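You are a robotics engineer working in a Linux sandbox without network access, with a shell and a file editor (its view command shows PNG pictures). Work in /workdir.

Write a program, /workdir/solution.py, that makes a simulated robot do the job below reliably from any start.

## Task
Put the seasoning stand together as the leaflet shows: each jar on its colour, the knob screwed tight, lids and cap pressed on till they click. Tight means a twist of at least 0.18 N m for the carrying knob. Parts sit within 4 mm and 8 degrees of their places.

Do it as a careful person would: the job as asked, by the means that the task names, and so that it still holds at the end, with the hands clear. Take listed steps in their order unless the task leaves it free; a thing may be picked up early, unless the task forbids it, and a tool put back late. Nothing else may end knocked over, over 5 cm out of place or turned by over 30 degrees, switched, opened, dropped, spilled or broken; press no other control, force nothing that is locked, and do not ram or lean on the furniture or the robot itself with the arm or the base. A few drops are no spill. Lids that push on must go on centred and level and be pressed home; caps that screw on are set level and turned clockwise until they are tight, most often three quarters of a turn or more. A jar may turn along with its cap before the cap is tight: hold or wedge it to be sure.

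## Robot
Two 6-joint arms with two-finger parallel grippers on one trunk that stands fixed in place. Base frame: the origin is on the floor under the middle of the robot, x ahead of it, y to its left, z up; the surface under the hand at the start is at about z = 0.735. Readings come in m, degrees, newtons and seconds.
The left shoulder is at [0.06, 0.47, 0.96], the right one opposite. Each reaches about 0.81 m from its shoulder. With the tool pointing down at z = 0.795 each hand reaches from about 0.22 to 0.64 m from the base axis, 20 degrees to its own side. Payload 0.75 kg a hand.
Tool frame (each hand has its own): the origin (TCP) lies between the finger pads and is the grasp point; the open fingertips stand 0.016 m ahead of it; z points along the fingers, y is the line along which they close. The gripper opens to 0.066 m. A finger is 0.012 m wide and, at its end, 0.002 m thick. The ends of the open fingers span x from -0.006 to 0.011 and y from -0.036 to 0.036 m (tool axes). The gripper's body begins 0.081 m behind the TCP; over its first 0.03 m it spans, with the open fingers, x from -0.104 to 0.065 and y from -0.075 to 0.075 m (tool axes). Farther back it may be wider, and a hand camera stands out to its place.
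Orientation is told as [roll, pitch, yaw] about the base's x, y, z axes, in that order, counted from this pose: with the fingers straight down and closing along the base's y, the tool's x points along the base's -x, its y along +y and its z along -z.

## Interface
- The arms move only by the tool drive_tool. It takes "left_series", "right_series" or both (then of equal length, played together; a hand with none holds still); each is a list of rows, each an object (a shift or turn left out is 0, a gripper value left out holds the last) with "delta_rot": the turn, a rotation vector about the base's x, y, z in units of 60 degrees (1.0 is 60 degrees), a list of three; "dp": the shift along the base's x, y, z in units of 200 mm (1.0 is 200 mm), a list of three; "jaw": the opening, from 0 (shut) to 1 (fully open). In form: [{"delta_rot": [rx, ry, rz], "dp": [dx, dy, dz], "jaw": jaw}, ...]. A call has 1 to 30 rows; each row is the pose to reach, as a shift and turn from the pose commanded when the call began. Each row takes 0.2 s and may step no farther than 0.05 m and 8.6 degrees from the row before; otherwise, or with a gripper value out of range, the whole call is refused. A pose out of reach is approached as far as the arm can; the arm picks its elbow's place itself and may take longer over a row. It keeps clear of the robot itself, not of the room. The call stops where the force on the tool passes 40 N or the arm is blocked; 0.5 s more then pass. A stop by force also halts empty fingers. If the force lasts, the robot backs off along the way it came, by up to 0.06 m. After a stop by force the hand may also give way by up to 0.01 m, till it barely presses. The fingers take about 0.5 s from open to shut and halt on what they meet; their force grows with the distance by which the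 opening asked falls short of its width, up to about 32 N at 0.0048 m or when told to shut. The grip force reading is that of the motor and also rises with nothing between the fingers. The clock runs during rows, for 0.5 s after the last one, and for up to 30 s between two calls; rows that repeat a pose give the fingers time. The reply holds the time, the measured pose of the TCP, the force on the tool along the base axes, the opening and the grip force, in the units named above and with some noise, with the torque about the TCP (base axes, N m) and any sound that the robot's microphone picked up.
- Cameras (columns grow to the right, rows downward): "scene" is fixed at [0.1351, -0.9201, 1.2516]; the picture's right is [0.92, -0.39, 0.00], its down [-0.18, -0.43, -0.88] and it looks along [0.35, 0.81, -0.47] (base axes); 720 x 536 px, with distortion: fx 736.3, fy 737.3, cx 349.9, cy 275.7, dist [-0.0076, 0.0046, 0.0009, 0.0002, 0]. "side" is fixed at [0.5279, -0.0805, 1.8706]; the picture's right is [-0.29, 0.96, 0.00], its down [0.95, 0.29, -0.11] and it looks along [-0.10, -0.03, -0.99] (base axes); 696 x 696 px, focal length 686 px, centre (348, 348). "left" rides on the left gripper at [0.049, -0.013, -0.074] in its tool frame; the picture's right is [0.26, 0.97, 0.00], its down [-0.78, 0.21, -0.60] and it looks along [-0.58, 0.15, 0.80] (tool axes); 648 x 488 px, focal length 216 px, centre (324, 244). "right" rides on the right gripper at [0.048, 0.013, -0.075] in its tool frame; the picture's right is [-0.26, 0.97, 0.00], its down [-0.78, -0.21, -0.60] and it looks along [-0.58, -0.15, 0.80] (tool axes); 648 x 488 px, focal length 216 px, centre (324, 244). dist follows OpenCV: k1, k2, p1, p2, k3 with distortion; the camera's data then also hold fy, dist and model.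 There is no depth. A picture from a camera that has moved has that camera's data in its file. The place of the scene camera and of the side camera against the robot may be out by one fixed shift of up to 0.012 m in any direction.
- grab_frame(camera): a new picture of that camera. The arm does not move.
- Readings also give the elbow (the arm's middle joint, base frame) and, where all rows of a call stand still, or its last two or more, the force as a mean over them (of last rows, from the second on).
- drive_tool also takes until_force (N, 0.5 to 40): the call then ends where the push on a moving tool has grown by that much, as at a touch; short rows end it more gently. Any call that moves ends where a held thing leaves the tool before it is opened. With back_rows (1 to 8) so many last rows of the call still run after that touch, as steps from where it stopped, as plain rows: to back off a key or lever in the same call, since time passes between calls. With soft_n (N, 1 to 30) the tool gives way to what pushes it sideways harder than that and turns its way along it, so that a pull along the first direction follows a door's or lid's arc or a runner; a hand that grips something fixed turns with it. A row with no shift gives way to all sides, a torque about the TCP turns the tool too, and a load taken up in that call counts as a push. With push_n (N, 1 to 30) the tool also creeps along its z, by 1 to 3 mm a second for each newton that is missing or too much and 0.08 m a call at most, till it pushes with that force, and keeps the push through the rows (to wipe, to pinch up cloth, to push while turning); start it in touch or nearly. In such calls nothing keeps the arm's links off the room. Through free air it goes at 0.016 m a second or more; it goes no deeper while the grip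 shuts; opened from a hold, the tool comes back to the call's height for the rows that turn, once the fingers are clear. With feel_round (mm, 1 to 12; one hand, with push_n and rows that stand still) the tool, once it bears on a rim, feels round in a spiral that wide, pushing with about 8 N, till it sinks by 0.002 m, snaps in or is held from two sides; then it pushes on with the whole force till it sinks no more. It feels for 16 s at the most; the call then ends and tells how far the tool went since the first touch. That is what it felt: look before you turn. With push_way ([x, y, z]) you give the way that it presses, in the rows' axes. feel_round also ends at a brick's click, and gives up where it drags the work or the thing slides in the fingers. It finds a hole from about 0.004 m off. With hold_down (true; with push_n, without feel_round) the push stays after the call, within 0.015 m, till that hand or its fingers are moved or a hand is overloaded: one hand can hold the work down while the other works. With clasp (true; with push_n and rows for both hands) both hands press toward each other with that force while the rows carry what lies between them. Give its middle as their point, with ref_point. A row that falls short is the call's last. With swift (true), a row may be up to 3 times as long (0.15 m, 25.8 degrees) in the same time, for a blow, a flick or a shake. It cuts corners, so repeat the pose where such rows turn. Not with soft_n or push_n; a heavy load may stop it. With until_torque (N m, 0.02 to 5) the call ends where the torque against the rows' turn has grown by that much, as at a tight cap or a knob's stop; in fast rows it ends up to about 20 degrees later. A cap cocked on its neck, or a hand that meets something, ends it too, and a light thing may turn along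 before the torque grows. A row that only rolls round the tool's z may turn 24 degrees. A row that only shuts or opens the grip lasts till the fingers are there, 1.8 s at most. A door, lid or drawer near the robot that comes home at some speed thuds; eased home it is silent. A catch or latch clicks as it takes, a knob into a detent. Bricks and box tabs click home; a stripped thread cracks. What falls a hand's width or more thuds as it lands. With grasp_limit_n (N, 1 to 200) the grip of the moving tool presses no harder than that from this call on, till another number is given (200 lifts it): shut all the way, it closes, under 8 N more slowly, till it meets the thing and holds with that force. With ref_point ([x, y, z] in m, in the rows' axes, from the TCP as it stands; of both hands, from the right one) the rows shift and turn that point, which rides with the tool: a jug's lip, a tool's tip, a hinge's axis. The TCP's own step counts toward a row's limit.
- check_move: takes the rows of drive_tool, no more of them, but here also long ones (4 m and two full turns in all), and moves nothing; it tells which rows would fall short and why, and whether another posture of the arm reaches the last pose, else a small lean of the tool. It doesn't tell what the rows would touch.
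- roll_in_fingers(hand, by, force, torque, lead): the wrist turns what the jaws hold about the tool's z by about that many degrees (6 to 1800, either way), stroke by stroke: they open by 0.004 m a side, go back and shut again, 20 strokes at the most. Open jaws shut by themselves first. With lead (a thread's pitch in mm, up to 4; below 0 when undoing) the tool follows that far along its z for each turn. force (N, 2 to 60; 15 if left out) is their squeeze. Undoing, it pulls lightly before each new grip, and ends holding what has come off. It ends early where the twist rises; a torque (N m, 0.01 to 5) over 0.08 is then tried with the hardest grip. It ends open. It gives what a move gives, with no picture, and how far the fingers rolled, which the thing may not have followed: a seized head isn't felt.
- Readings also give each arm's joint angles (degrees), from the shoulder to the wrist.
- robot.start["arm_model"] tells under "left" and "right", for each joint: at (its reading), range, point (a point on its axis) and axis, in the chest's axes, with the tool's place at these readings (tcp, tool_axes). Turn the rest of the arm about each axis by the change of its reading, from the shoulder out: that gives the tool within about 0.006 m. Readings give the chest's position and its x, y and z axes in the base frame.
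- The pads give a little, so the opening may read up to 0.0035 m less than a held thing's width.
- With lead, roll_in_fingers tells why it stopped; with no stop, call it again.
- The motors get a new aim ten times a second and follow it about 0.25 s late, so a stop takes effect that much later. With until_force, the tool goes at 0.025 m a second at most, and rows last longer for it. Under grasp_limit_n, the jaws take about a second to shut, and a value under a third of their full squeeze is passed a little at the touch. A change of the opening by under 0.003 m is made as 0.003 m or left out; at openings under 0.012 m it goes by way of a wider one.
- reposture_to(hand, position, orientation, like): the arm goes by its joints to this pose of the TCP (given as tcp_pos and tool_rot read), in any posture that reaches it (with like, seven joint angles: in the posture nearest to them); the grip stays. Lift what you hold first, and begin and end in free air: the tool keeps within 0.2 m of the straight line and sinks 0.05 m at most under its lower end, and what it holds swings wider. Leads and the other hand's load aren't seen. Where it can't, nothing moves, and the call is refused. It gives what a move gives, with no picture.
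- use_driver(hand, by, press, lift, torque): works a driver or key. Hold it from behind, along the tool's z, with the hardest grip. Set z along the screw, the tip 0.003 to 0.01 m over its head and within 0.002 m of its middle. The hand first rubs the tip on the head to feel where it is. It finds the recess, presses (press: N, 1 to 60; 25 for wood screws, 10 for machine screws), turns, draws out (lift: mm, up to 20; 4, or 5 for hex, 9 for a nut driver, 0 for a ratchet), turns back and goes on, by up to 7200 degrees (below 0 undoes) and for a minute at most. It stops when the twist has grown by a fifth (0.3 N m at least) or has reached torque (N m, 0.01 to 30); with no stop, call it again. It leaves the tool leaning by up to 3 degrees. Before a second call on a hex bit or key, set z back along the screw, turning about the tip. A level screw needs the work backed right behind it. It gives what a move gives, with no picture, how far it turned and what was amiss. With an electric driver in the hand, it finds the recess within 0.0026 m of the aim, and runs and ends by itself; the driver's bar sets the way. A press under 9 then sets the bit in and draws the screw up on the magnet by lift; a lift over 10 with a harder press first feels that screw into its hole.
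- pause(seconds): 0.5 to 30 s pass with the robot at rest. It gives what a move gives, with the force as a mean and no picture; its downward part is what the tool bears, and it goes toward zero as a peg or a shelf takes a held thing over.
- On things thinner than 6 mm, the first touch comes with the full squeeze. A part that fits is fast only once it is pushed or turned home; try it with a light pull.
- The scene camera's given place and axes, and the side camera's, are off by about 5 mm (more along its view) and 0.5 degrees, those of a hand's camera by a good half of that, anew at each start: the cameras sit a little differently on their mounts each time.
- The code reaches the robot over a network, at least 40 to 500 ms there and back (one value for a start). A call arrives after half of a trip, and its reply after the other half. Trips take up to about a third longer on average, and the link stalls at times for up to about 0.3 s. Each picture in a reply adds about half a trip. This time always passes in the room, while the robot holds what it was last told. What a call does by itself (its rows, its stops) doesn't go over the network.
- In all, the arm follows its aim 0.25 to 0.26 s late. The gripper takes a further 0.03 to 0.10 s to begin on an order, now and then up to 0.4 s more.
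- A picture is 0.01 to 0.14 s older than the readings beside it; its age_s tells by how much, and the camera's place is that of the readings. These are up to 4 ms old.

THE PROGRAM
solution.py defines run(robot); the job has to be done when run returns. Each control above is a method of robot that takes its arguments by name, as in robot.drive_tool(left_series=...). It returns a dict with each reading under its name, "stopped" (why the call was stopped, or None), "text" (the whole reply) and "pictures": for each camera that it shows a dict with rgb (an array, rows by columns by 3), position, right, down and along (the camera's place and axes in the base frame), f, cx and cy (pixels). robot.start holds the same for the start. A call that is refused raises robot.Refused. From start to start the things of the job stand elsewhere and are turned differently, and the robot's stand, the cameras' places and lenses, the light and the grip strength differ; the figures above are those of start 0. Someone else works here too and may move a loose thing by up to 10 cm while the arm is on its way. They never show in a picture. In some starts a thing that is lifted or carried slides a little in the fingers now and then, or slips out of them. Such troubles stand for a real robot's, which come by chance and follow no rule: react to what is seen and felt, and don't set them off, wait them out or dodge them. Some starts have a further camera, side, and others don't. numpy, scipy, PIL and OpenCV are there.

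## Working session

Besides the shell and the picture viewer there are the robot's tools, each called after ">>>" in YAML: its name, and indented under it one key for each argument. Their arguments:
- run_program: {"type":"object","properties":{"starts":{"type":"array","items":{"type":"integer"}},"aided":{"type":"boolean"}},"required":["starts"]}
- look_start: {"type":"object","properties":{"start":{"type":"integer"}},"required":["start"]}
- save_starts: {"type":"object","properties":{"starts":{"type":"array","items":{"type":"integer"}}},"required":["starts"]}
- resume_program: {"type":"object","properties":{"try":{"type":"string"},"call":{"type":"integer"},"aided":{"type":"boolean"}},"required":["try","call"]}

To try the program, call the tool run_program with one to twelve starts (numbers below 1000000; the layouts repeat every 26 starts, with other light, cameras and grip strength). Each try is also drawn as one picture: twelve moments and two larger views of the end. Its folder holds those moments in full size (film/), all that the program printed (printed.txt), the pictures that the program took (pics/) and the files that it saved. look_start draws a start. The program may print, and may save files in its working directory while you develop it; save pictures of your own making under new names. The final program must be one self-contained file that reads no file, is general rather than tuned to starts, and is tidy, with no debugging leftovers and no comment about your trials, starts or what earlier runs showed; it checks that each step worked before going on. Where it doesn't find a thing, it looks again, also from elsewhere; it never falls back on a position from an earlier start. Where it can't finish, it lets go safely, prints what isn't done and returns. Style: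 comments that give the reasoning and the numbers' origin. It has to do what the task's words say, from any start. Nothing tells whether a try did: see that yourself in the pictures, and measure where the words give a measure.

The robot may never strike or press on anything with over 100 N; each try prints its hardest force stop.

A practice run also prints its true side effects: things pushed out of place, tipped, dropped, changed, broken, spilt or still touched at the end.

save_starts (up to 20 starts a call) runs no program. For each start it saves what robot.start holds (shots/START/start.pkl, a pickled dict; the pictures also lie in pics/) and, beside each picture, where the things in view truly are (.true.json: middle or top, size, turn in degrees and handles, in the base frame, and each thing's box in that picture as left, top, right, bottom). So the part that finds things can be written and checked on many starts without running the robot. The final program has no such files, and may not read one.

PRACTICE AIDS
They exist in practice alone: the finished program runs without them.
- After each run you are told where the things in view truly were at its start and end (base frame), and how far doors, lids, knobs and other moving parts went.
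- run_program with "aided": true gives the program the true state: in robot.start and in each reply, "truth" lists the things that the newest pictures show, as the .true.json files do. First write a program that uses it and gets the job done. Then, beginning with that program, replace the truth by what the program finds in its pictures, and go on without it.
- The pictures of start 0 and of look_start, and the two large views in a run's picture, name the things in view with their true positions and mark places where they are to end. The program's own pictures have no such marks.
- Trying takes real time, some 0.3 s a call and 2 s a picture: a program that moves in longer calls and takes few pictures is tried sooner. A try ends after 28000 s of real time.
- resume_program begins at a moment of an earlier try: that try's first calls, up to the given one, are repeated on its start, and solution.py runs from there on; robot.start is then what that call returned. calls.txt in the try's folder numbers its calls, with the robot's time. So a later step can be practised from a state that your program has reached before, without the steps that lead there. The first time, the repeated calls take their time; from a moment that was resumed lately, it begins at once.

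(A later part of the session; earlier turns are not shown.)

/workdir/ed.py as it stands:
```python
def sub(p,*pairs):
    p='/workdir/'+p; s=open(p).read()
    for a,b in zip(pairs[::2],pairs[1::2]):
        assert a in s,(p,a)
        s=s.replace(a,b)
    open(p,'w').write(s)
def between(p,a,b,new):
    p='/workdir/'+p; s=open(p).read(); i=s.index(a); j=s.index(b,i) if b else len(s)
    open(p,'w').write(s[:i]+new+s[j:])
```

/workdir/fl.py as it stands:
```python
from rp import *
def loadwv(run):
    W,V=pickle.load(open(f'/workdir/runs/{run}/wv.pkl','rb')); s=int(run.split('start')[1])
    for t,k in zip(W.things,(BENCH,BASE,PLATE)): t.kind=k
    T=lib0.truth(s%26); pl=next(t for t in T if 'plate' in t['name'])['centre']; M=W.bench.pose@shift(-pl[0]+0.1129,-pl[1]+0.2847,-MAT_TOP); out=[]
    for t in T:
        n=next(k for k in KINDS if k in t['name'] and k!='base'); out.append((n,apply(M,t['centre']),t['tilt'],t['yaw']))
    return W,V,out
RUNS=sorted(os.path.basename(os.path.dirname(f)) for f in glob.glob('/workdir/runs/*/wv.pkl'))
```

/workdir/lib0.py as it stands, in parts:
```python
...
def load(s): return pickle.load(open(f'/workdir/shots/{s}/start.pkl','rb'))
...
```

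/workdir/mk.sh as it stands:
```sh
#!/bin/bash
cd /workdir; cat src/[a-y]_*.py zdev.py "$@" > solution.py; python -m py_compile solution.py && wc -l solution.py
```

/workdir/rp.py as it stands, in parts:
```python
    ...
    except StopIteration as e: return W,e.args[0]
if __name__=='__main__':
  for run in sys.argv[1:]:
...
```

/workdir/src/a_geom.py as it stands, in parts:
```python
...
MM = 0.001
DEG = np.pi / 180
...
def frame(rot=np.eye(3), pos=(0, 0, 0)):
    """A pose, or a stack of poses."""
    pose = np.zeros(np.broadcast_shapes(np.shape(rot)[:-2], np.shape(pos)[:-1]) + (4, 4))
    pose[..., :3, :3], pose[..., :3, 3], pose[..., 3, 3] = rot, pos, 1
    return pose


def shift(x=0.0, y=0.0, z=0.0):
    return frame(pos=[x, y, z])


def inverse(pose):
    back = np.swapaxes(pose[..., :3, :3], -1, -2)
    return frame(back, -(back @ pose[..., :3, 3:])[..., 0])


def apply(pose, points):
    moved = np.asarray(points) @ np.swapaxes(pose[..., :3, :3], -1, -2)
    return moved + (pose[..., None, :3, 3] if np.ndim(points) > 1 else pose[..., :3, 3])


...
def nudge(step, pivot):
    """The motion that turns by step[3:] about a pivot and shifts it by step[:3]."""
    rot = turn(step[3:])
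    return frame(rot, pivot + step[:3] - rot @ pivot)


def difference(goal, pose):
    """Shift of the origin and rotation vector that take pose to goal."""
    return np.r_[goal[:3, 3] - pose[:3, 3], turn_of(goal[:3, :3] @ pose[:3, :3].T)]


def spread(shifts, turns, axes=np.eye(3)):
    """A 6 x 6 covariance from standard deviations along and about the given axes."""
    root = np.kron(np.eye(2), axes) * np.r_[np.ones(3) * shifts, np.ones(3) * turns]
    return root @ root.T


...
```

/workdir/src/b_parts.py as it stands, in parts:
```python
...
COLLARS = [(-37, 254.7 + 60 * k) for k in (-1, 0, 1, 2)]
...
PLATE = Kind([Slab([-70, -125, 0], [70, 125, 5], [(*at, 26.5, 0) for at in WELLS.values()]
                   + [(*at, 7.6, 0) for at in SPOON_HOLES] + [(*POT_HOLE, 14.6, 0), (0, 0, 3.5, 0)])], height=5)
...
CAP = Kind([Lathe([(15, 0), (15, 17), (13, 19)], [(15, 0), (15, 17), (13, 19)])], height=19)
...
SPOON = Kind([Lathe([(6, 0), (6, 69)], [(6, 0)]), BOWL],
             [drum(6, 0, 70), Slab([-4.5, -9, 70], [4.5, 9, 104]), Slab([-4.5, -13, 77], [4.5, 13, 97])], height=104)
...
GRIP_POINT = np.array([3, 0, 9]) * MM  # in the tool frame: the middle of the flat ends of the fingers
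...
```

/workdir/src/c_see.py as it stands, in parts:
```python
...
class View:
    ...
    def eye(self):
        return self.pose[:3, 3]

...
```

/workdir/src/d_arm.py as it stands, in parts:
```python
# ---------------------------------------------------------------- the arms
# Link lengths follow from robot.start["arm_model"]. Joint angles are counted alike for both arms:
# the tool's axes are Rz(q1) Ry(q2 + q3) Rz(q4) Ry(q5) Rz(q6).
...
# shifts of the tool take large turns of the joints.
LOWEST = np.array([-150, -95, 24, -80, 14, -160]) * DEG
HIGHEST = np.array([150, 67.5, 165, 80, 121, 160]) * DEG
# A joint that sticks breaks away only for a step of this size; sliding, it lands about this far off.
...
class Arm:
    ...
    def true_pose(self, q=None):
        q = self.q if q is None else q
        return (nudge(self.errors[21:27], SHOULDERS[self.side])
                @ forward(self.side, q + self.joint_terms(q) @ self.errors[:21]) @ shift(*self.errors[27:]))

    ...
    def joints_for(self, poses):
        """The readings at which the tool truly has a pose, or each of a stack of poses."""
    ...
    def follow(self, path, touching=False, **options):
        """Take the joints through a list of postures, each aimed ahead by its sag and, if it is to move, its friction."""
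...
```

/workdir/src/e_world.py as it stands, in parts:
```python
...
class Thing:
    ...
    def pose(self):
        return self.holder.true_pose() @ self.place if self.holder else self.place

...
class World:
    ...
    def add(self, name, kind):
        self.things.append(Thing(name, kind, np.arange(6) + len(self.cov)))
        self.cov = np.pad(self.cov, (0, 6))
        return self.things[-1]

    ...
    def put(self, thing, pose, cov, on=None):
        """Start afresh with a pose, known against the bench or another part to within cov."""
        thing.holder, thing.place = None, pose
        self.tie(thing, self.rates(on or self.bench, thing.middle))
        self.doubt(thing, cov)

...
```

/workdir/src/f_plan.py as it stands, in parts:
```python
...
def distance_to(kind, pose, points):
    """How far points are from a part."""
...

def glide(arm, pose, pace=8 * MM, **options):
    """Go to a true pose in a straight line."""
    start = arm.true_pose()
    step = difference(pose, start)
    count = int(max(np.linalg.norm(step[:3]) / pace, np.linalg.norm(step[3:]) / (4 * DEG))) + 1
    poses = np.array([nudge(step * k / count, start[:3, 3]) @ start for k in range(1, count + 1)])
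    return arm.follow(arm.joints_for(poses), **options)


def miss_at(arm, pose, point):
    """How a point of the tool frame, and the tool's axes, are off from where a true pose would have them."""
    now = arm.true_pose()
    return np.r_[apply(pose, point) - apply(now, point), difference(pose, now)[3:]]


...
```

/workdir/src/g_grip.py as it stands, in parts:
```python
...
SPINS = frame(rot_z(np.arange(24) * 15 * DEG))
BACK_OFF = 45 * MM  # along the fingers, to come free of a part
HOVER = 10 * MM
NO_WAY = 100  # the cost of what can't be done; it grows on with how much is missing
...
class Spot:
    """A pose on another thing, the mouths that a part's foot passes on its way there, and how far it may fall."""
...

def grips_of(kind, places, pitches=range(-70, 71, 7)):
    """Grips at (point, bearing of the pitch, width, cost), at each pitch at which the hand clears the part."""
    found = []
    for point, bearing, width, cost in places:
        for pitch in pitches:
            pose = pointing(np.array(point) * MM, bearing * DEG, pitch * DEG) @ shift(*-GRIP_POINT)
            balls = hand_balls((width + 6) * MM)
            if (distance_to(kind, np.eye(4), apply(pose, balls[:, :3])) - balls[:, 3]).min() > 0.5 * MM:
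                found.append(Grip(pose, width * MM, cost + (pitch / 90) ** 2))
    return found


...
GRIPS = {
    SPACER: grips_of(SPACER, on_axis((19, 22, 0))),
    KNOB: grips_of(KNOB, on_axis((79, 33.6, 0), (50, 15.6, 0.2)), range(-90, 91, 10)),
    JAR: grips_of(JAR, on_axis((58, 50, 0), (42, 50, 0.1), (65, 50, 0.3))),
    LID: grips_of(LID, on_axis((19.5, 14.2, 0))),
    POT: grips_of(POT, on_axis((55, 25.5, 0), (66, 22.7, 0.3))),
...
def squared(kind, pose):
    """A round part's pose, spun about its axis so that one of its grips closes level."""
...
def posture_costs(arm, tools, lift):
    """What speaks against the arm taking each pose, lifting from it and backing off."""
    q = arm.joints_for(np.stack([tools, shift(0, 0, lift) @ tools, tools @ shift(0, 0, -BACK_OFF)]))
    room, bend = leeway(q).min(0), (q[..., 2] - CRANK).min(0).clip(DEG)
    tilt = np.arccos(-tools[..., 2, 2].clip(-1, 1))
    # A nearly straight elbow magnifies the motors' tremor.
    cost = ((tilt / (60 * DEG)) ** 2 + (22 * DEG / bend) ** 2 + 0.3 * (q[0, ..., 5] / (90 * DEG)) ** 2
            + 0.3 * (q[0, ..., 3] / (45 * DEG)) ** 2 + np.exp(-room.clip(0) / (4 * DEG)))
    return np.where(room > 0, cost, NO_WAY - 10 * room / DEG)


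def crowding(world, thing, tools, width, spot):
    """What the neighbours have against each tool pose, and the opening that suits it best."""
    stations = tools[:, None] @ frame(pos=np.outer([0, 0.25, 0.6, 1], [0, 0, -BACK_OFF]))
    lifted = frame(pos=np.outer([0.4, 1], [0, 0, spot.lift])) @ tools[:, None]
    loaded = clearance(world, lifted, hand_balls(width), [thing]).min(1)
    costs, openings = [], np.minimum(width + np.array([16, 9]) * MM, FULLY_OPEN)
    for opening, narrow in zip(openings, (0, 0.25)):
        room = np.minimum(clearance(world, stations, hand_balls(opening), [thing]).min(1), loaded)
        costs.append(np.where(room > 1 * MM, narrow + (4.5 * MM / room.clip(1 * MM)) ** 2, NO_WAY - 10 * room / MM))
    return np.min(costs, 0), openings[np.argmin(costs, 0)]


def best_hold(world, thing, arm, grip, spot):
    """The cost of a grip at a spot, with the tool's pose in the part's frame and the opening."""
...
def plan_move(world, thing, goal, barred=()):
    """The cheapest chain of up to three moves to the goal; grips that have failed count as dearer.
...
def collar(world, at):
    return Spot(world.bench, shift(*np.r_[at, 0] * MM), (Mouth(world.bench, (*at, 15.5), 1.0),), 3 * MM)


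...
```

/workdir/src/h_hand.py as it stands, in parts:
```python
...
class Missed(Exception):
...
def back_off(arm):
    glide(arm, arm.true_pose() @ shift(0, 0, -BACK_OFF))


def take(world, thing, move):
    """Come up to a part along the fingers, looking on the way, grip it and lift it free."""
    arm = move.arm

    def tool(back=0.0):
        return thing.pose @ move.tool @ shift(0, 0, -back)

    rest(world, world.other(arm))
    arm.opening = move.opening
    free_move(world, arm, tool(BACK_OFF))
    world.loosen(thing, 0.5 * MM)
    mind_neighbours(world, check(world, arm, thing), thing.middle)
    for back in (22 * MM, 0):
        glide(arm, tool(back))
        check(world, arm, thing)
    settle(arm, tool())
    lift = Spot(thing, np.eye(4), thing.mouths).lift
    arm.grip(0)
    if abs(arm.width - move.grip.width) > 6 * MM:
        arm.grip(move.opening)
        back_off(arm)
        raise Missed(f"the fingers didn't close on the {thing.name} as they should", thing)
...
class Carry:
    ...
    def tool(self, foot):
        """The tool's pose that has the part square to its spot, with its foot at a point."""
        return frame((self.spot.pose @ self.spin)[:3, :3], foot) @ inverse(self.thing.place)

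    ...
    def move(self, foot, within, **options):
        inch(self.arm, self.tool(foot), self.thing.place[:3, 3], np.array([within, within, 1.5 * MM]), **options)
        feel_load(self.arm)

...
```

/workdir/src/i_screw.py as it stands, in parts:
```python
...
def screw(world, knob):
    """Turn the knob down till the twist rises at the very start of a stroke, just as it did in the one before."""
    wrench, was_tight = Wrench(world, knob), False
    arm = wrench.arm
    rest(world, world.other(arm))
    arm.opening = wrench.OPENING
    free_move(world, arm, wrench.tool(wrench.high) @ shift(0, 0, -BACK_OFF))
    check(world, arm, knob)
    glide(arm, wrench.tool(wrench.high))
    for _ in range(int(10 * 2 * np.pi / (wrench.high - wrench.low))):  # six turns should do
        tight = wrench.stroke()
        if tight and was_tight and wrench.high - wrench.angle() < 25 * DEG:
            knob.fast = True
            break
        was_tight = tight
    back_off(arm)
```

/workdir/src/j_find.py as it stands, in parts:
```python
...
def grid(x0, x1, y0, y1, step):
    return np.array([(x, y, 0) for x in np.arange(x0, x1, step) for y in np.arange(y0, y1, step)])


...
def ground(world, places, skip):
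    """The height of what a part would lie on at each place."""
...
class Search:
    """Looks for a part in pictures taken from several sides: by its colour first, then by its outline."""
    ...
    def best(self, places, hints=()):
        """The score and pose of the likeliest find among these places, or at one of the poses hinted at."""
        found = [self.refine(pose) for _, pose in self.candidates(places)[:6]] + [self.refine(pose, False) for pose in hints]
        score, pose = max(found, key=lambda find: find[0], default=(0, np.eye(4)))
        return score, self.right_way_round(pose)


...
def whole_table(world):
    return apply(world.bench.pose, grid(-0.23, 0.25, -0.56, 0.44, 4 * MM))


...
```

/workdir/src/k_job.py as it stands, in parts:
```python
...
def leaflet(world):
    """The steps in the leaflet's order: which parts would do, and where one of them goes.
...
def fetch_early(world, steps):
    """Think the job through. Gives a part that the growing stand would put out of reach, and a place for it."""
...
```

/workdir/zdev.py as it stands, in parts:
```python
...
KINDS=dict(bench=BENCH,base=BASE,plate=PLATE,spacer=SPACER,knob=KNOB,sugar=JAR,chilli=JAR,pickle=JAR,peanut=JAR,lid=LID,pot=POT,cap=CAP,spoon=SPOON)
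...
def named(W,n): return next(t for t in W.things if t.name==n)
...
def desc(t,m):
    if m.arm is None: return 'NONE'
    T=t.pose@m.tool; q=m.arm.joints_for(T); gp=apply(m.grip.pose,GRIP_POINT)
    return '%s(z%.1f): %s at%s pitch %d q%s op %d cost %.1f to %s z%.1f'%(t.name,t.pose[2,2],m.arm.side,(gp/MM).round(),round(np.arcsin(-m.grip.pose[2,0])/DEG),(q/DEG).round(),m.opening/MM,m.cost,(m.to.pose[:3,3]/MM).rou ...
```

```bash
cd /workdir && export OMP_NUM_THREADS=1 OPENBLAS_NUM_THREADS=1 && cat > t7.py <<'E'
from fl import *
import time
def build(r):
    W,V,T=loadwv(r); cnt={}
    for t in W.things: t.fast=False; t.alarms=0
    for a in W.arms: a.errors*=0
    for k,at in enumerate(COLLARS):
        s=W.add('spoon %d'%k,SPOON); sp=collar(W,at); W.put(s,sp.seat,spread(MM,DEG)); s.mouths=sp.mouths
    for n,c,tilt,yaw in T:
        if n in('spoon','plate'): continue
        cnt[n]=cnt.get(n,0)+1; th=W.add(n+' %d'%cnt[n],KINDS[n])
        if tilt>5: p=Search(W,V,th).best(grid(-0.02,0.02,-0.02,0.02,4*MM)+c)[1]
        else: p=shift(c[0],c[1],ground(W,c[None],th)[0])
        W.put(th,p,spread(MM,DEG))
    th=W.add('cap',CAP); W.put(th,Search(W,V,th).best(whole_table(W))[1],spread(MM,DEG))
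    return W
def fake(W,parts,goal):
    for _ in range(4):
        moves={t:plan_move(W,t,goal) for t in parts}; t=min(moves,key=lambda t:moves[t].cost); m=moves[t]
        if m.arm is None: print('   NONE',t.name); t.place=goal.seat; return t
        if m.cost>4 or m.to is not goal: print('  ',desc(t,m))
        t.place=m.to.seat; t.mouths=m.to.mouths
        if m.to is goal: return t
if __name__=='__main__':
  for r in sys.argv[1:]:
    W=build(r); steps=leaflet(W); t0=time.time(); print(r,int(r[-2:])%26)
    for _ in range(4):
        t,sp=fetch_early(W,steps)
        if not sp: break
        print('  early',t.name,(t.pose[:2,3]/MM).round(),(sp.pose[:2,3]/MM).round(),'%.0fs'%(time.time()-t0)); fake(W,[t],sp)
    done=[]
    for parts,goal in steps: done.append(fake(W,[p for p in parts if p not in done],goal))
    print('  %.0fs'%(time.time()-t0),flush=True)
E
(timeout 550 python t7.py 015_start54 015_start65 015_start59 > o1.txt 2>&1 & timeout 550 python t7.py 015_start66 015_start70 015_start58 > o2.txt 2>&1; wait); cat o1.txt o2.txt
```

```text
015_start54 2
   peanut 1(z1.0): right at[ 0.  0. 58.] pitch 7 q[29. 46. 66.  0. 61. -1.] op 66 cost 4.2 to [290.  -0. 735.] z1.0
   chilli 1(z1.0): right at[ 0.  0. 58.] pitch 7 q[ 36.  26. 104.  -1.  43.   6.] op 66 cost 3.8 to [290.  -0. 735.] z1.0
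   sugar 1(z-0.0): right at[ 0.  0. 58.] pitch -63 q[ 51.  19. 143. -67.  34. 116.] op 66 cost 6.3 to [444. -16. 758.] z1.0
   lid 2(z1.0): right at[ 0.  0. 20.] pitch 7 q[10. 52. 63.  1. 58. -5.] op 30 cost 5.0 to [290.  -0. 735.] z1.0
   lid 4(z1.0): right at[ 0.  0. 20.] pitch 35 q[32. 55. 65. -2. 26.  4.] op 30 cost 4.3 to [444.  96. 818.] z1.0
   lid 1(z1.0): right at[ 0.  0. 20.] pitch -42 q[ 30.  67.  44.  42.  45. 111.] op 23 cost 8.2 to [444. -16. 818.] z1.0
   spoon 3(z1.0): left at[ 0.  0. 61.] pitch 27 q[  5.  21. 117. -40.  44. 110.] op 28 cost 6.4 to [443. -68. 758.] z1.0
   pot 1(z1.0): left at[ 0.  0. 66.] pitch 21 q[-37.  61.  38.   3.  60.  -7.] op 38 cost 4.3 to [433.  40. 758.] z1.0
   cap(z1.0): left at[ 0.  0. 13.] pitch 28 q[-22.  64.  43. -25.  70.  91.] op 46 cost 5.1 to [433.  40. 818.] z1.0
  37s
015_start65 13
  early pot 1 [666. -47.] [ 335. -240.] 40s
   pot 1(z1.0): right at[ 0.  0. 55.] pitch -49 q[ 32.  66.  43.  23.  25. 150.] op 41 cost 5.5 to [ 335. -240.  735.] z1.0
  early cap [ 648. -126.] [ 290. -120.] 81s
   cap(z1.0): right at[ 0.  0. 12.] pitch -35 q[  34.   61.   55.  -23.   31. -145.] op 46 cost 5.7 to [ 290. -120.  735.] z1.0
   NONE plate
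   knob 1(z0.1): right at[ 0.  0. 50.] pitch -60 q[21. 41. 90. -9. 26. 17.] op 24 cost 5.1 to [ 534. -110.  805.] z1.0
   peanut 1(z1.0): right at[ 0.  0. 65.] pitch -21 q[ 20.  46.  68. -22.  69. -77.] op 66 cost 5.8 to [568. -54. 758.] z1.0
   lid 1(z1.0): right at[ 0.  0. 19.] pitch 42 q[ -3.  45.  84. -26.  23.  64.] op 30 cost 5.7 to [568. -54. 818.] z1.0
   lid 3(z1.0): right at[ 0.  0. 20.] pitch 28 q[24. 65. 42.  4. 46. -8.] op 23 cost 5.3 to [ 499. -166.  818.] z1.0
   spoon 0(z1.0): right at[ 0.  0. 61.] pitch 36 q[ 50.  62.  41.   9.  42. -15.] op 28 cost 4.1 to [ 569. -218.  758.] z1.0
   spoon 3(z1.0): left at[ 0.  0. 61.] pitch 9 q[-23.  33.  91.  -9.  51.  57.] op 28 cost 6.5 to [495.  84. 748.] z1.0
   spoon 3(z1.0): right at[ 0.  0. 61.] pitch 36 q[ 50.  62.  41.   9.  42. -15.] op 28 cost 4.3 to [ 499. -218.  758.] z1.0
   spoon 2(z1.0): left at[ 0.  0. 61.] pitch 36 q[-23.  29. 107. -57.  24.  86.] op 28 cost 4.2 to [568.  -2. 758.] z1.0
  107s
015_start59 7
  early lid 2 [604. 121.] [290. 240.] 24s
   peanut 1(z1.0): right at[ 0.  0. 58.] pitch 14 q[ 37.  47.  66.   3.  53. -10.] op 66 cost 4.2 to [290.  -0. 735.] z1.0
   pickle 1(z1.0): right at[ 0.  0. 58.] pitch 42 q[  15.   47.   75.   47.   67. -113.] op 66 cost 4.7 to [515.  83. 758.] z1.0
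   chilli 1(z1.0): right at[ 0.  0. 58.] pitch 7 q[41. 38. 83.  1. 53. -4.] op 66 cost 3.8 to [290.  -0. 735.] z1.0
   lid 1(z1.0): right at[ 0.  0. 19.] pitch 42 q[ 41.  58.  61. -21.  21.  28.] op 30 cost 5.3 to [515.  83. 818.] z1.0
   lid 3(z1.0): right at[ 0.  0. 19.] pitch 14 q[23. 55. 58.  2. 53. -8.] op 30 cost 4.7 to [290.  -0. 735.] z1.0
   lid 4(z1.0): right at[ 0.  0. 20.] pitch 35 q[33. 56. 63. -3. 27.  5.] op 30 cost 4.2 to [445.  84. 818.] z1.0
  51s
015_start66 14
  early lid 2 [598. -94.] [ 290. -120.] 20s
   knob 1(z0.1): right at[ 0.  0. 50.] pitch -70 q[35. 42. 85. -9. 33. 70.] op 24 cost 6.8 to [477.  -7. 805.] z1.0
   peanut 1(z1.0): right at[ 0.  0. 58.] pitch 7 q[26. 32. 93.  1. 48. -5.] op 66 cost 4.3 to [290.   0. 735.] z1.0
   chilli 1(z0.0): right at[ 0.  0. 58.] pitch 42 q[ 74.  33. 125. -69.  52. -48.] op 66 cost 5.0 to [441.  48. 758.] z1.0
   spoon 0(z1.0): left at[ 0.  0. 61.] pitch 0 q[-37.  35.  87.  -0.  58.  38.] op 28 cost 12.9 to [441. 100. 758.] z1.0
   spoon 0(z1.0): right at[ 0.  0. 61.] pitch 27 q[56. 64. 32.  3. 57. -6.] op 28 cost 12.7 to [ 512. -115.  758.] z1.0
   spoon 1(z1.0): left at[ 0.  0. 61.] pitch 0 q[-31.  29.  97.  -0.  54.  44.] op 28 cost 12.9 to [441. 100. 758.] z1.0
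   spoon 1(z1.0): right at[ 0.  0. 61.] pitch 27 q[56. 64. 32.  3. 57. -6.] op 28 cost 12.7 to [ 442. -116.  758.] z1.0
   pot 1(z1.0): left at[ 0.  0. 66.] pitch 35 q[-23.  62.  42.  -6.  41.  10.] op 38 cost 4.7 to [431.  -8. 758.] z1.0
   cap(z1.0): left at[ 0.  0. 12.] pitch -42 q[-23.  59.  59. -47.  51. -84.] op 39 cost 6.4 to [431.  -8. 818.] z1.0
  49s
015_start70 18
  early pot 1 [620. -28.] [ 290. -240.] 41s
   pot 1(z1.0): right at[ 0.  0. 55.] pitch 42 q[ 37.  61.  47.  11.  31. -16.] op 41 cost 4.5 to [ 290. -240.  735.] z1.0
  early cap [613. -85.] [ 290. -180.] 84s
   cap(z1.0): right at[ 0.  0. 12.] pitch -28 q[ 30.  62.  50.  22.  41. 137.] op 46 cost 5.2 to [ 290. -180.  735.] z1.0
   knob 1(z0.1): right at[ 0.  0. 50.] pitch -70 q[  16.   47.   73.   12.   67. -128.] op 31 cost 6.3 to [ 486. -111.  805.] z1.0
   peanut 1(z1.0): right at[ 0.  0. 65.] pitch -14 q[ 13.  45.  68.  -8.  79. -30.] op 66 cost 4.5 to [521. -55. 758.] z1.0
   lid 4(z1.0): right at[ 0.  0. 20.] pitch 28 q[27. 61. 49.  2. 42. -4.] op 30 cost 4.1 to [ 451. -166.  818.] z1.0
   spoon 3(z1.0): left at[ 0.  0. 61.] pitch 18 q[-23.  23. 110. -20.  34.  53.] op 28 cost 5.1 to [452.  -2. 758.] z1.0
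  111s
015_start58 6
  early cap [603. -39.] [ 290. -120.] 39s
   cap(z1.0): right at[ 0.  0. 12.] pitch -35 q[ 34.  65.  47.  26.  38. 137.] op 46 cost 6.0 to [ 290. -120.  735.] z1.0
   knob 1(z0.1): right at[ 0.  0. 50.] pitch 70 q[ 28.  59.  51.  -4.  83. -16.] op 24 cost 6.9 to [475. -58. 805.] z1.0
   peanut 1(z0.0): right at[ 0.  0. 58.] pitch -70 q[ 57.  21. 129. -39.  28. 101.] op 66 cost 7.5 to [315. 145. 760.] z0.0
   peanut 1(z0.0): left at[ 0.  0. 58.] pitch 42 q[-78.  50.  83.  39.  80.  39.] op 66 cost 4.1 to [510.  -2. 758.] z1.0
   lid 1(z0.9): right at[ 0.  0. 20.] pitch 7 q[-7. 52. 64. 18. 61. 14.] op 30 cost 5.9 to [335. -60. 735.] z1.0
   spoon 0(z1.0): right at[ 0.  0. 61.] pitch 36 q[58. 66. 34.  2. 44. -4.] op 28 cost 5.0 to [ 511. -166.  758.] z1.0
   spoon 3(z1.0): left at[ 0.  0. 61.] pitch 9 q[-19.  22. 110. -11.  43.  64.] op 28 cost 5.7 to [440.  49. 758.] z1.0
   NONE pot 1
  69s
```

```bash
cd /workdir && export OMP_NUM_THREADS=1 OPENBLAS_NUM_THREADS=1 && cat > t8.py <<'E'
from t7 import *
def show(W,t,spot,n=3):
    out=[]
    for a in W.arms:
        for g in GRIPS[t.kind]:
            c,h,o=best_hold(W,t,a,g,spot); T=spot.pose@h
            out.append((c,a.side,posture_costs(a,T[None],spot.lift)[0],(apply(g.pose,GRIP_POINT)/MM).round(),round(np.arcsin(-g.pose[2,0])/DEG),(a.joints_for(T)/DEG).round()))
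    for o in sorted(out,key=lambda o:o[0])[:n]: print('  ',o)
def here(t): return Spot(t,inverse(t.pose)@squared(t.kind,t.pose),t.mouths)
if __name__=='__main__':
    W=build('015_start58'); t=named(W,'pot 1'); print(t.pose[:3,3]/MM,W.base.pose[:3,3]/MM,named(W,'cap').pose[:3,3]/MM); show(W,t,here(t))
    named(W,'cap').place=None; show(W,t,here(t))
    W=build('015_start65'); t=W.plate; print(t.pose[:3,3]/MM,W.base.pose[:3,3]/MM); show(W,t,here(t)); show(W,t,leaflet(W)[1][1],8)
E
python t8.py
```

```text
[653.4  10.9 745. ] [475.5 -58.4 745. ] [602.9 -39.4 745.5]
   (np.float64(111.63697653114836), 'left', np.float64(111.60627740748859), array([ 0.,  0., 66.]), -49, array([-40.,  68.,  35.,  15.,  29., 160.]))
   (np.float64(118.81673667910776), 'left', np.float64(118.78685077840629), array([ 0.,  0., 55.]), -49, array([ -36.,   69.,   35.,  -15.,   28., -161.]))
   (np.float64(120.49495091673502), 'left', np.float64(120.47184898315976), array([ 0.,  0., 66.]), 49, array([-36.,  70.,  32., -14.,  31.,  18.]))
   (np.float64(111.63697653114836), 'left', np.float64(111.60627740748859), array([ 0.,  0., 66.]), -49, array([-40.,  68.,  35.,  15.,  29., 160.]))
   (np.float64(118.81673667910776), 'left', np.float64(118.78685077840629), array([ 0.,  0., 55.]), -49, array([ -36.,   69.,   35.,  -15.,   28., -161.]))
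   (np.float64(120.49495091673502), 'left', np.float64(120.47184898315976), array([ 0.,  0., 66.]), 49, array([-36.,  70.,  32., -14.,  31.,  18.]))
[644.8 174.9 760.9] [ 533.7 -110.3  745. ]
   (np.float64(0.39460639336437026), 'left', np.float64(0.26071384607325004), array([-35., 104.,   4.]), 15, array([-21.,  50.,  68.,   7.,  48., -26.]))
   (np.float64(0.406089728968106), 'left', np.float64(0.2792860028356373), array([-35., 104.,   4.]), 10, array([-20.,  53.,  61.,   4.,  57., -23.]))
   (np.float64(0.462255994777368), 'left', np.float64(0.29398032272715374), array([-35., 104.,   4.]), 20, array([-22.,  47.,  74.,  11.,  40., -30.]))
   (np.float64(0.17847320492140434), 'right', np.float64(0.1510090283103895), array([ -35., -104.,    4.]), 5, array([31., 39., 81., -3., 56., 32.]))
   (np.float64(0.18648821593673737), 'right', np.float64(0.15990504013333479), array([ -35., -104.,    4.]), 0, array([30., 42., 76., -0., 63., 30.]))
   (np.float64(0.20092416552644973), 'right', np.float64(0.17264490442204883), array([ -35., -104.,    4.]), 10, array([32., 36., 86., -7., 49., 36.]))
   (np.float64(0.22858341199750254), 'right', np.float64(0.20127722450996333), array([ -35., -104.,    4.]), -5, array([29., 45., 70.,  3., 70., 28.]))
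   (np.float64(0.2542148146443796), 'right', np.float64(0.22520502728746727), array([ -35., -104.,    4.]), 15, array([ 33.,  34.,  91., -12.,  43.,  41.]))
   (np.float64(0.28303626768278467), 'right', np.float64(0.25475700657838374), array([  35., -104.,    4.]), 10, array([28., 48., 64., -5., 59., 30.]))
   (np.float64(0.29218332088719096), 'right', np.float64(0.2631735335302786), array([  35., -104.,    4.]), 15, array([29., 45., 71., -9., 52., 34.]))
   (np.float64(0.31674583911325804), 'right', np.float64(0.2887940247018449), array([ -35., -104.,    4.]), -10, array([28., 48., 63.,  5., 77., 26.]))
```

```bash
cd /workdir && export OMP_NUM_THREADS=1 OPENBLAS_NUM_THREADS=1 && python - <<'E'
import lib0
for j in lib0.load(0)['arm_model']['right']['joints'] if 'joints' in lib0.load(0)['arm_model']['right'] else lib0.load(0)['arm_model']['right']: print(j)
from ed import *
sub('src/d_arm.py','''LOWEST = np.array([-150, -95, 24, -80, 14, -160]) * DEG
HIGHEST = np.array([150, 67.5, 165, 80, 121, 160]) * DEG''','''LOWEST = np.array([-150, -95, 20, -82, 7, -162]) * DEG
HIGHEST = np.array([150, 69, 165, 82, 121, 162]) * DEG''')
sub('src/g_grip.py','''BACK_OFF = 45 * MM  # along the fingers, to come free of a part
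''','','''def grips_of(''','''def stand_off(tools, share=1.0):
    """The way from a grip to where the hand is free: half of it back along the fingers, half straight up."""
    return shift(0, 0, max(share - 0.5, 0) * 50 * MM) @ tools @ shift(0, 0, -min(share, 0.5) * 46 * MM)


def grips_of(''','''            if (distance_to(kind, np.eye(4), apply(pose, balls[:, :3])) - balls[:, 3]).min() > 0.5 * MM:
''','''            if all((distance_to(kind, np.eye(4), apply(stand_off(pose, share), balls[:, :3])) - balls[:, 3]).min() > 0.5 * MM
                   for share in (0, 0.75)):
''','tools @ shift(0, 0, -BACK_OFF)]))','stand_off(tools, 0.5)]))',
'''    stations = tools[:, None] @ frame(pos=np.outer([0, 0.25, 0.6, 1], [0, 0, -BACK_OFF]))
''','''    stations = np.stack([stand_off(tools, share) for share in (0, 0.25, 0.5, 1)], 1)
''','''    cost = ((tilt / (60 * DEG)) ** 2 + (22 * DEG / bend) ** 2 + 0.3 * (q[0, ..., 5] / (90 * DEG)) ** 2
            + 0.3 * (q[0, ..., 3] / (45 * DEG)) ** 2 + np.exp(-room.clip(0) / (4 * DEG)))''','''    cost = ((tilt / (60 * DEG)) ** 2 + (22 * DEG / bend) ** 2 + (9 * DEG / q[..., 4].min(0).clip(DEG)) ** 2
            + 0.3 * (q[0, ..., 5] / (90 * DEG)) ** 2 + 0.3 * (q[0, ..., 3] / (45 * DEG)) ** 2
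            + 1.5 * np.exp(-room.clip(0) / (4 * DEG)))''',
'# A nearly straight elbow magnifies','# A nearly straight elbow or wrist magnifies',
'pitches=range(-70, 71, 7))','pitches=(*range(-70, -40, 4), *range(-35, 36, 7), *range(42, 71, 4)))')
sub('src/h_hand.py','''    glide(arm, arm.true_pose() @ shift(0, 0, -BACK_OFF))
''','''    glide(arm, *(stand_off(arm.true_pose(), share) for share in (0.5, 1)))
''','''    def tool(back=0.0):
        return thing.pose @ move.tool @ shift(0, 0, -back)
''','''    def tool(share=0.0):
        return stand_off(thing.pose @ move.tool, share)
''','tool(BACK_OFF)','tool(1)','''    for back in (22 * MM, 0):
        glide(arm, tool(back))''','''    for share in (0.5, 0):
        glide(arm, tool(share))''')
sub('src/i_screw.py','wrench.tool(wrench.high) @ shift(0, 0, -BACK_OFF))','stand_off(wrench.tool(wrench.high)))','glide(arm, wrench.tool(wrench.high))','glide(arm, *(stand_off(wrench.tool(wrench.high), share) for share in (0.5, 0)))')
between('src/f_plan.py','def glide','def miss_at','''def glide(arm, *corners, pace=8 * MM, **options):
    """Go through true poses in straight lines."""
    poses = [arm.true_pose()]
    for corner in corners:
        start, step = poses[-1], difference(corner, poses[-1])
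        count = int(max(np.linalg.norm(step[:3]) / pace, np.linalg.norm(step[3:]) / (4 * DEG))) + 1
        poses += [nudge(step * k / count, start[:3, 3]) @ start for k in range(1, count + 1)]
    return arm.follow(arm.joints_for(np.array(poses[1:])), **options)


''')
E
cat >> t8.py <<'E'
    g=leaflet(W)[1][1]
    print(sorted((round(best_hold(W,t,W.left,gr,g)[0],1),round(best_hold(W,t,W.left,gr,here(t))[0],1),tuple((apply(gr.pose,GRIP_POINT)/MM).round()),round(np.arcsin(-gr.pose[2,0])/DEG)) for gr in GRIPS[PLATE])[:6])
    print(desc(t,plan_move(W,t,g))); print({k:len(GRIPS[v]) for k,v in KINDS.items() if v in GRIPS})
E
python t8.py | sed 's/np.float64//g'
```

```text
at
range
point
axis
slides
tcp
tool_axes
[653.4  10.9 745. ] [475.5 -58.4 745. ] [602.9 -39.4 745.5]
   ((2.526141165155054), 'left', (2.5029948235317416), array([ 0.,  0., 66.]), 54, array([-36.,  66.,  41., -22.,  20.,  27.]))
   ((2.827429577868833), 'left', (2.8049295778688332), array([ 0.,  0., 66.]), 58, array([-40.,  65.,  46.,  38.,  14., -42.]))
   ((2.8686691262196384), 'left', (2.8438856234153302), array([ 0.,  0., 55.]), 54, array([-36.,  67.,  41., -23.,  20.,  27.]))
   ((2.526141165155054), 'left', (2.5029948235317416), array([ 0.,  0., 66.]), 54, array([-36.,  66.,  41., -22.,  20.,  27.]))
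   ((2.827429577868833), 'left', (2.8049295778688332), array([ 0.,  0., 66.]), 58, array([-40.,  65.,  46.,  38.,  14., -42.]))
   ((2.8686691262196384), 'left', (2.8438856234153302), array([ 0.,  0., 55.]), 54, array([-36.,  67.,  41., -23.,  20.,  27.]))
[644.8 174.9 760.9] [ 533.7 -110.3  745. ]
   ((0.42949146282308015), 'left', (0.29559891553195994), array([-35., 104.,   4.]), 15, array([-21.,  50.,  68.,   7.,  48., -26.]))
   ((0.4319668466197104), 'left', (0.3051631204872417), array([-35., 104.,   4.]), 10, array([-20.,  53.,  61.,   4.,  57., -23.]))
   ((0.5172208129929748), 'left', (0.34362010151924505), array([-35., 104.,   4.]), 20, array([-22.,  47.,  74.,  11.,  40., -30.]))
   ((0.20304867904609988), 'right', (0.1764655032426973), array([ -35., -104.,    4.]), 0, array([30., 42., 76., -0., 63., 30.]))
   ((0.20440476656180206), 'right', (0.17694058995078726), array([ -35., -104.,    4.]), 5, array([31., 39., 81., -3., 56., 32.]))
   ((0.23409853273016978), 'right', (0.20679234524263057), array([ -35., -104.,    4.]), -5, array([29., 45., 70.,  3., 70., 28.]))
   ((0.23433814718198653), 'right', (0.20605888607758563), array([ -35., -104.,    4.]), 10, array([32., 36., 86., -7., 49., 36.]))
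   ((0.2978259669882097), 'right', (0.26881617963129734), array([ -35., -104.,    4.]), 15, array([ 33.,  34.,  91., -12.,  43.,  41.]))
   ((0.3046427519942643), 'right', (0.2766909375828512), array([ -35., -104.,    4.]), -10, array([28., 48., 63.,  5., 77., 26.]))
   ((0.30635948552841463), 'right', (0.2780802244240137), array([  35., -104.,    4.]), 10, array([28., 48., 64., -5., 59., 30.]))
   ((0.32270944206748814), 'right', (0.2936996547105758), array([  35., -104.,    4.]), 15, array([29., 45., 71., -9., 52., 34.]))
[((1.3), (219.2), ((-35.0), (104.0), (4.0)), 35), ((1.4), (155.5), ((-35.0), (104.0), (4.0)), 30), ((1.4), (275.3), ((-35.0), (104.0), (4.0)), 40), ((1.5), (298.4), ((-35.0), (104.0), (4.0)), -35), ((1.6), (337.2), ((-35.0), (104.0), (4.0)), -30), ((1.6), (507.3), ((-35.0), (104.0), (4.0)), 45)]
plate(z1.0): left at[-35. 104.   4.] pitch 25 q[-22.  46.  79.  18.  33. -36.] op 58 cost 11.7 to [ 534. -110.  794.] z1.0
{'plate': 136, 'spacer': 27, 'knob': 25, 'sugar': 81, 'chilli': 81, 'pickle': 81, 'peanut': 81, 'lid': 27, 'pot': 54, 'cap': 27, 'spoon': 76}
```

```bash
cd /workdir && export OMP_NUM_THREADS=1 OPENBLAS_NUM_THREADS=1 && ./mk.sh zlog.py && (nohup python t7.py 015_start66 015_start65 015_start58 015_start75 015_start62 015_start67 > o1.txt 2>&1 &)
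```

```text
2102 solution.py
```

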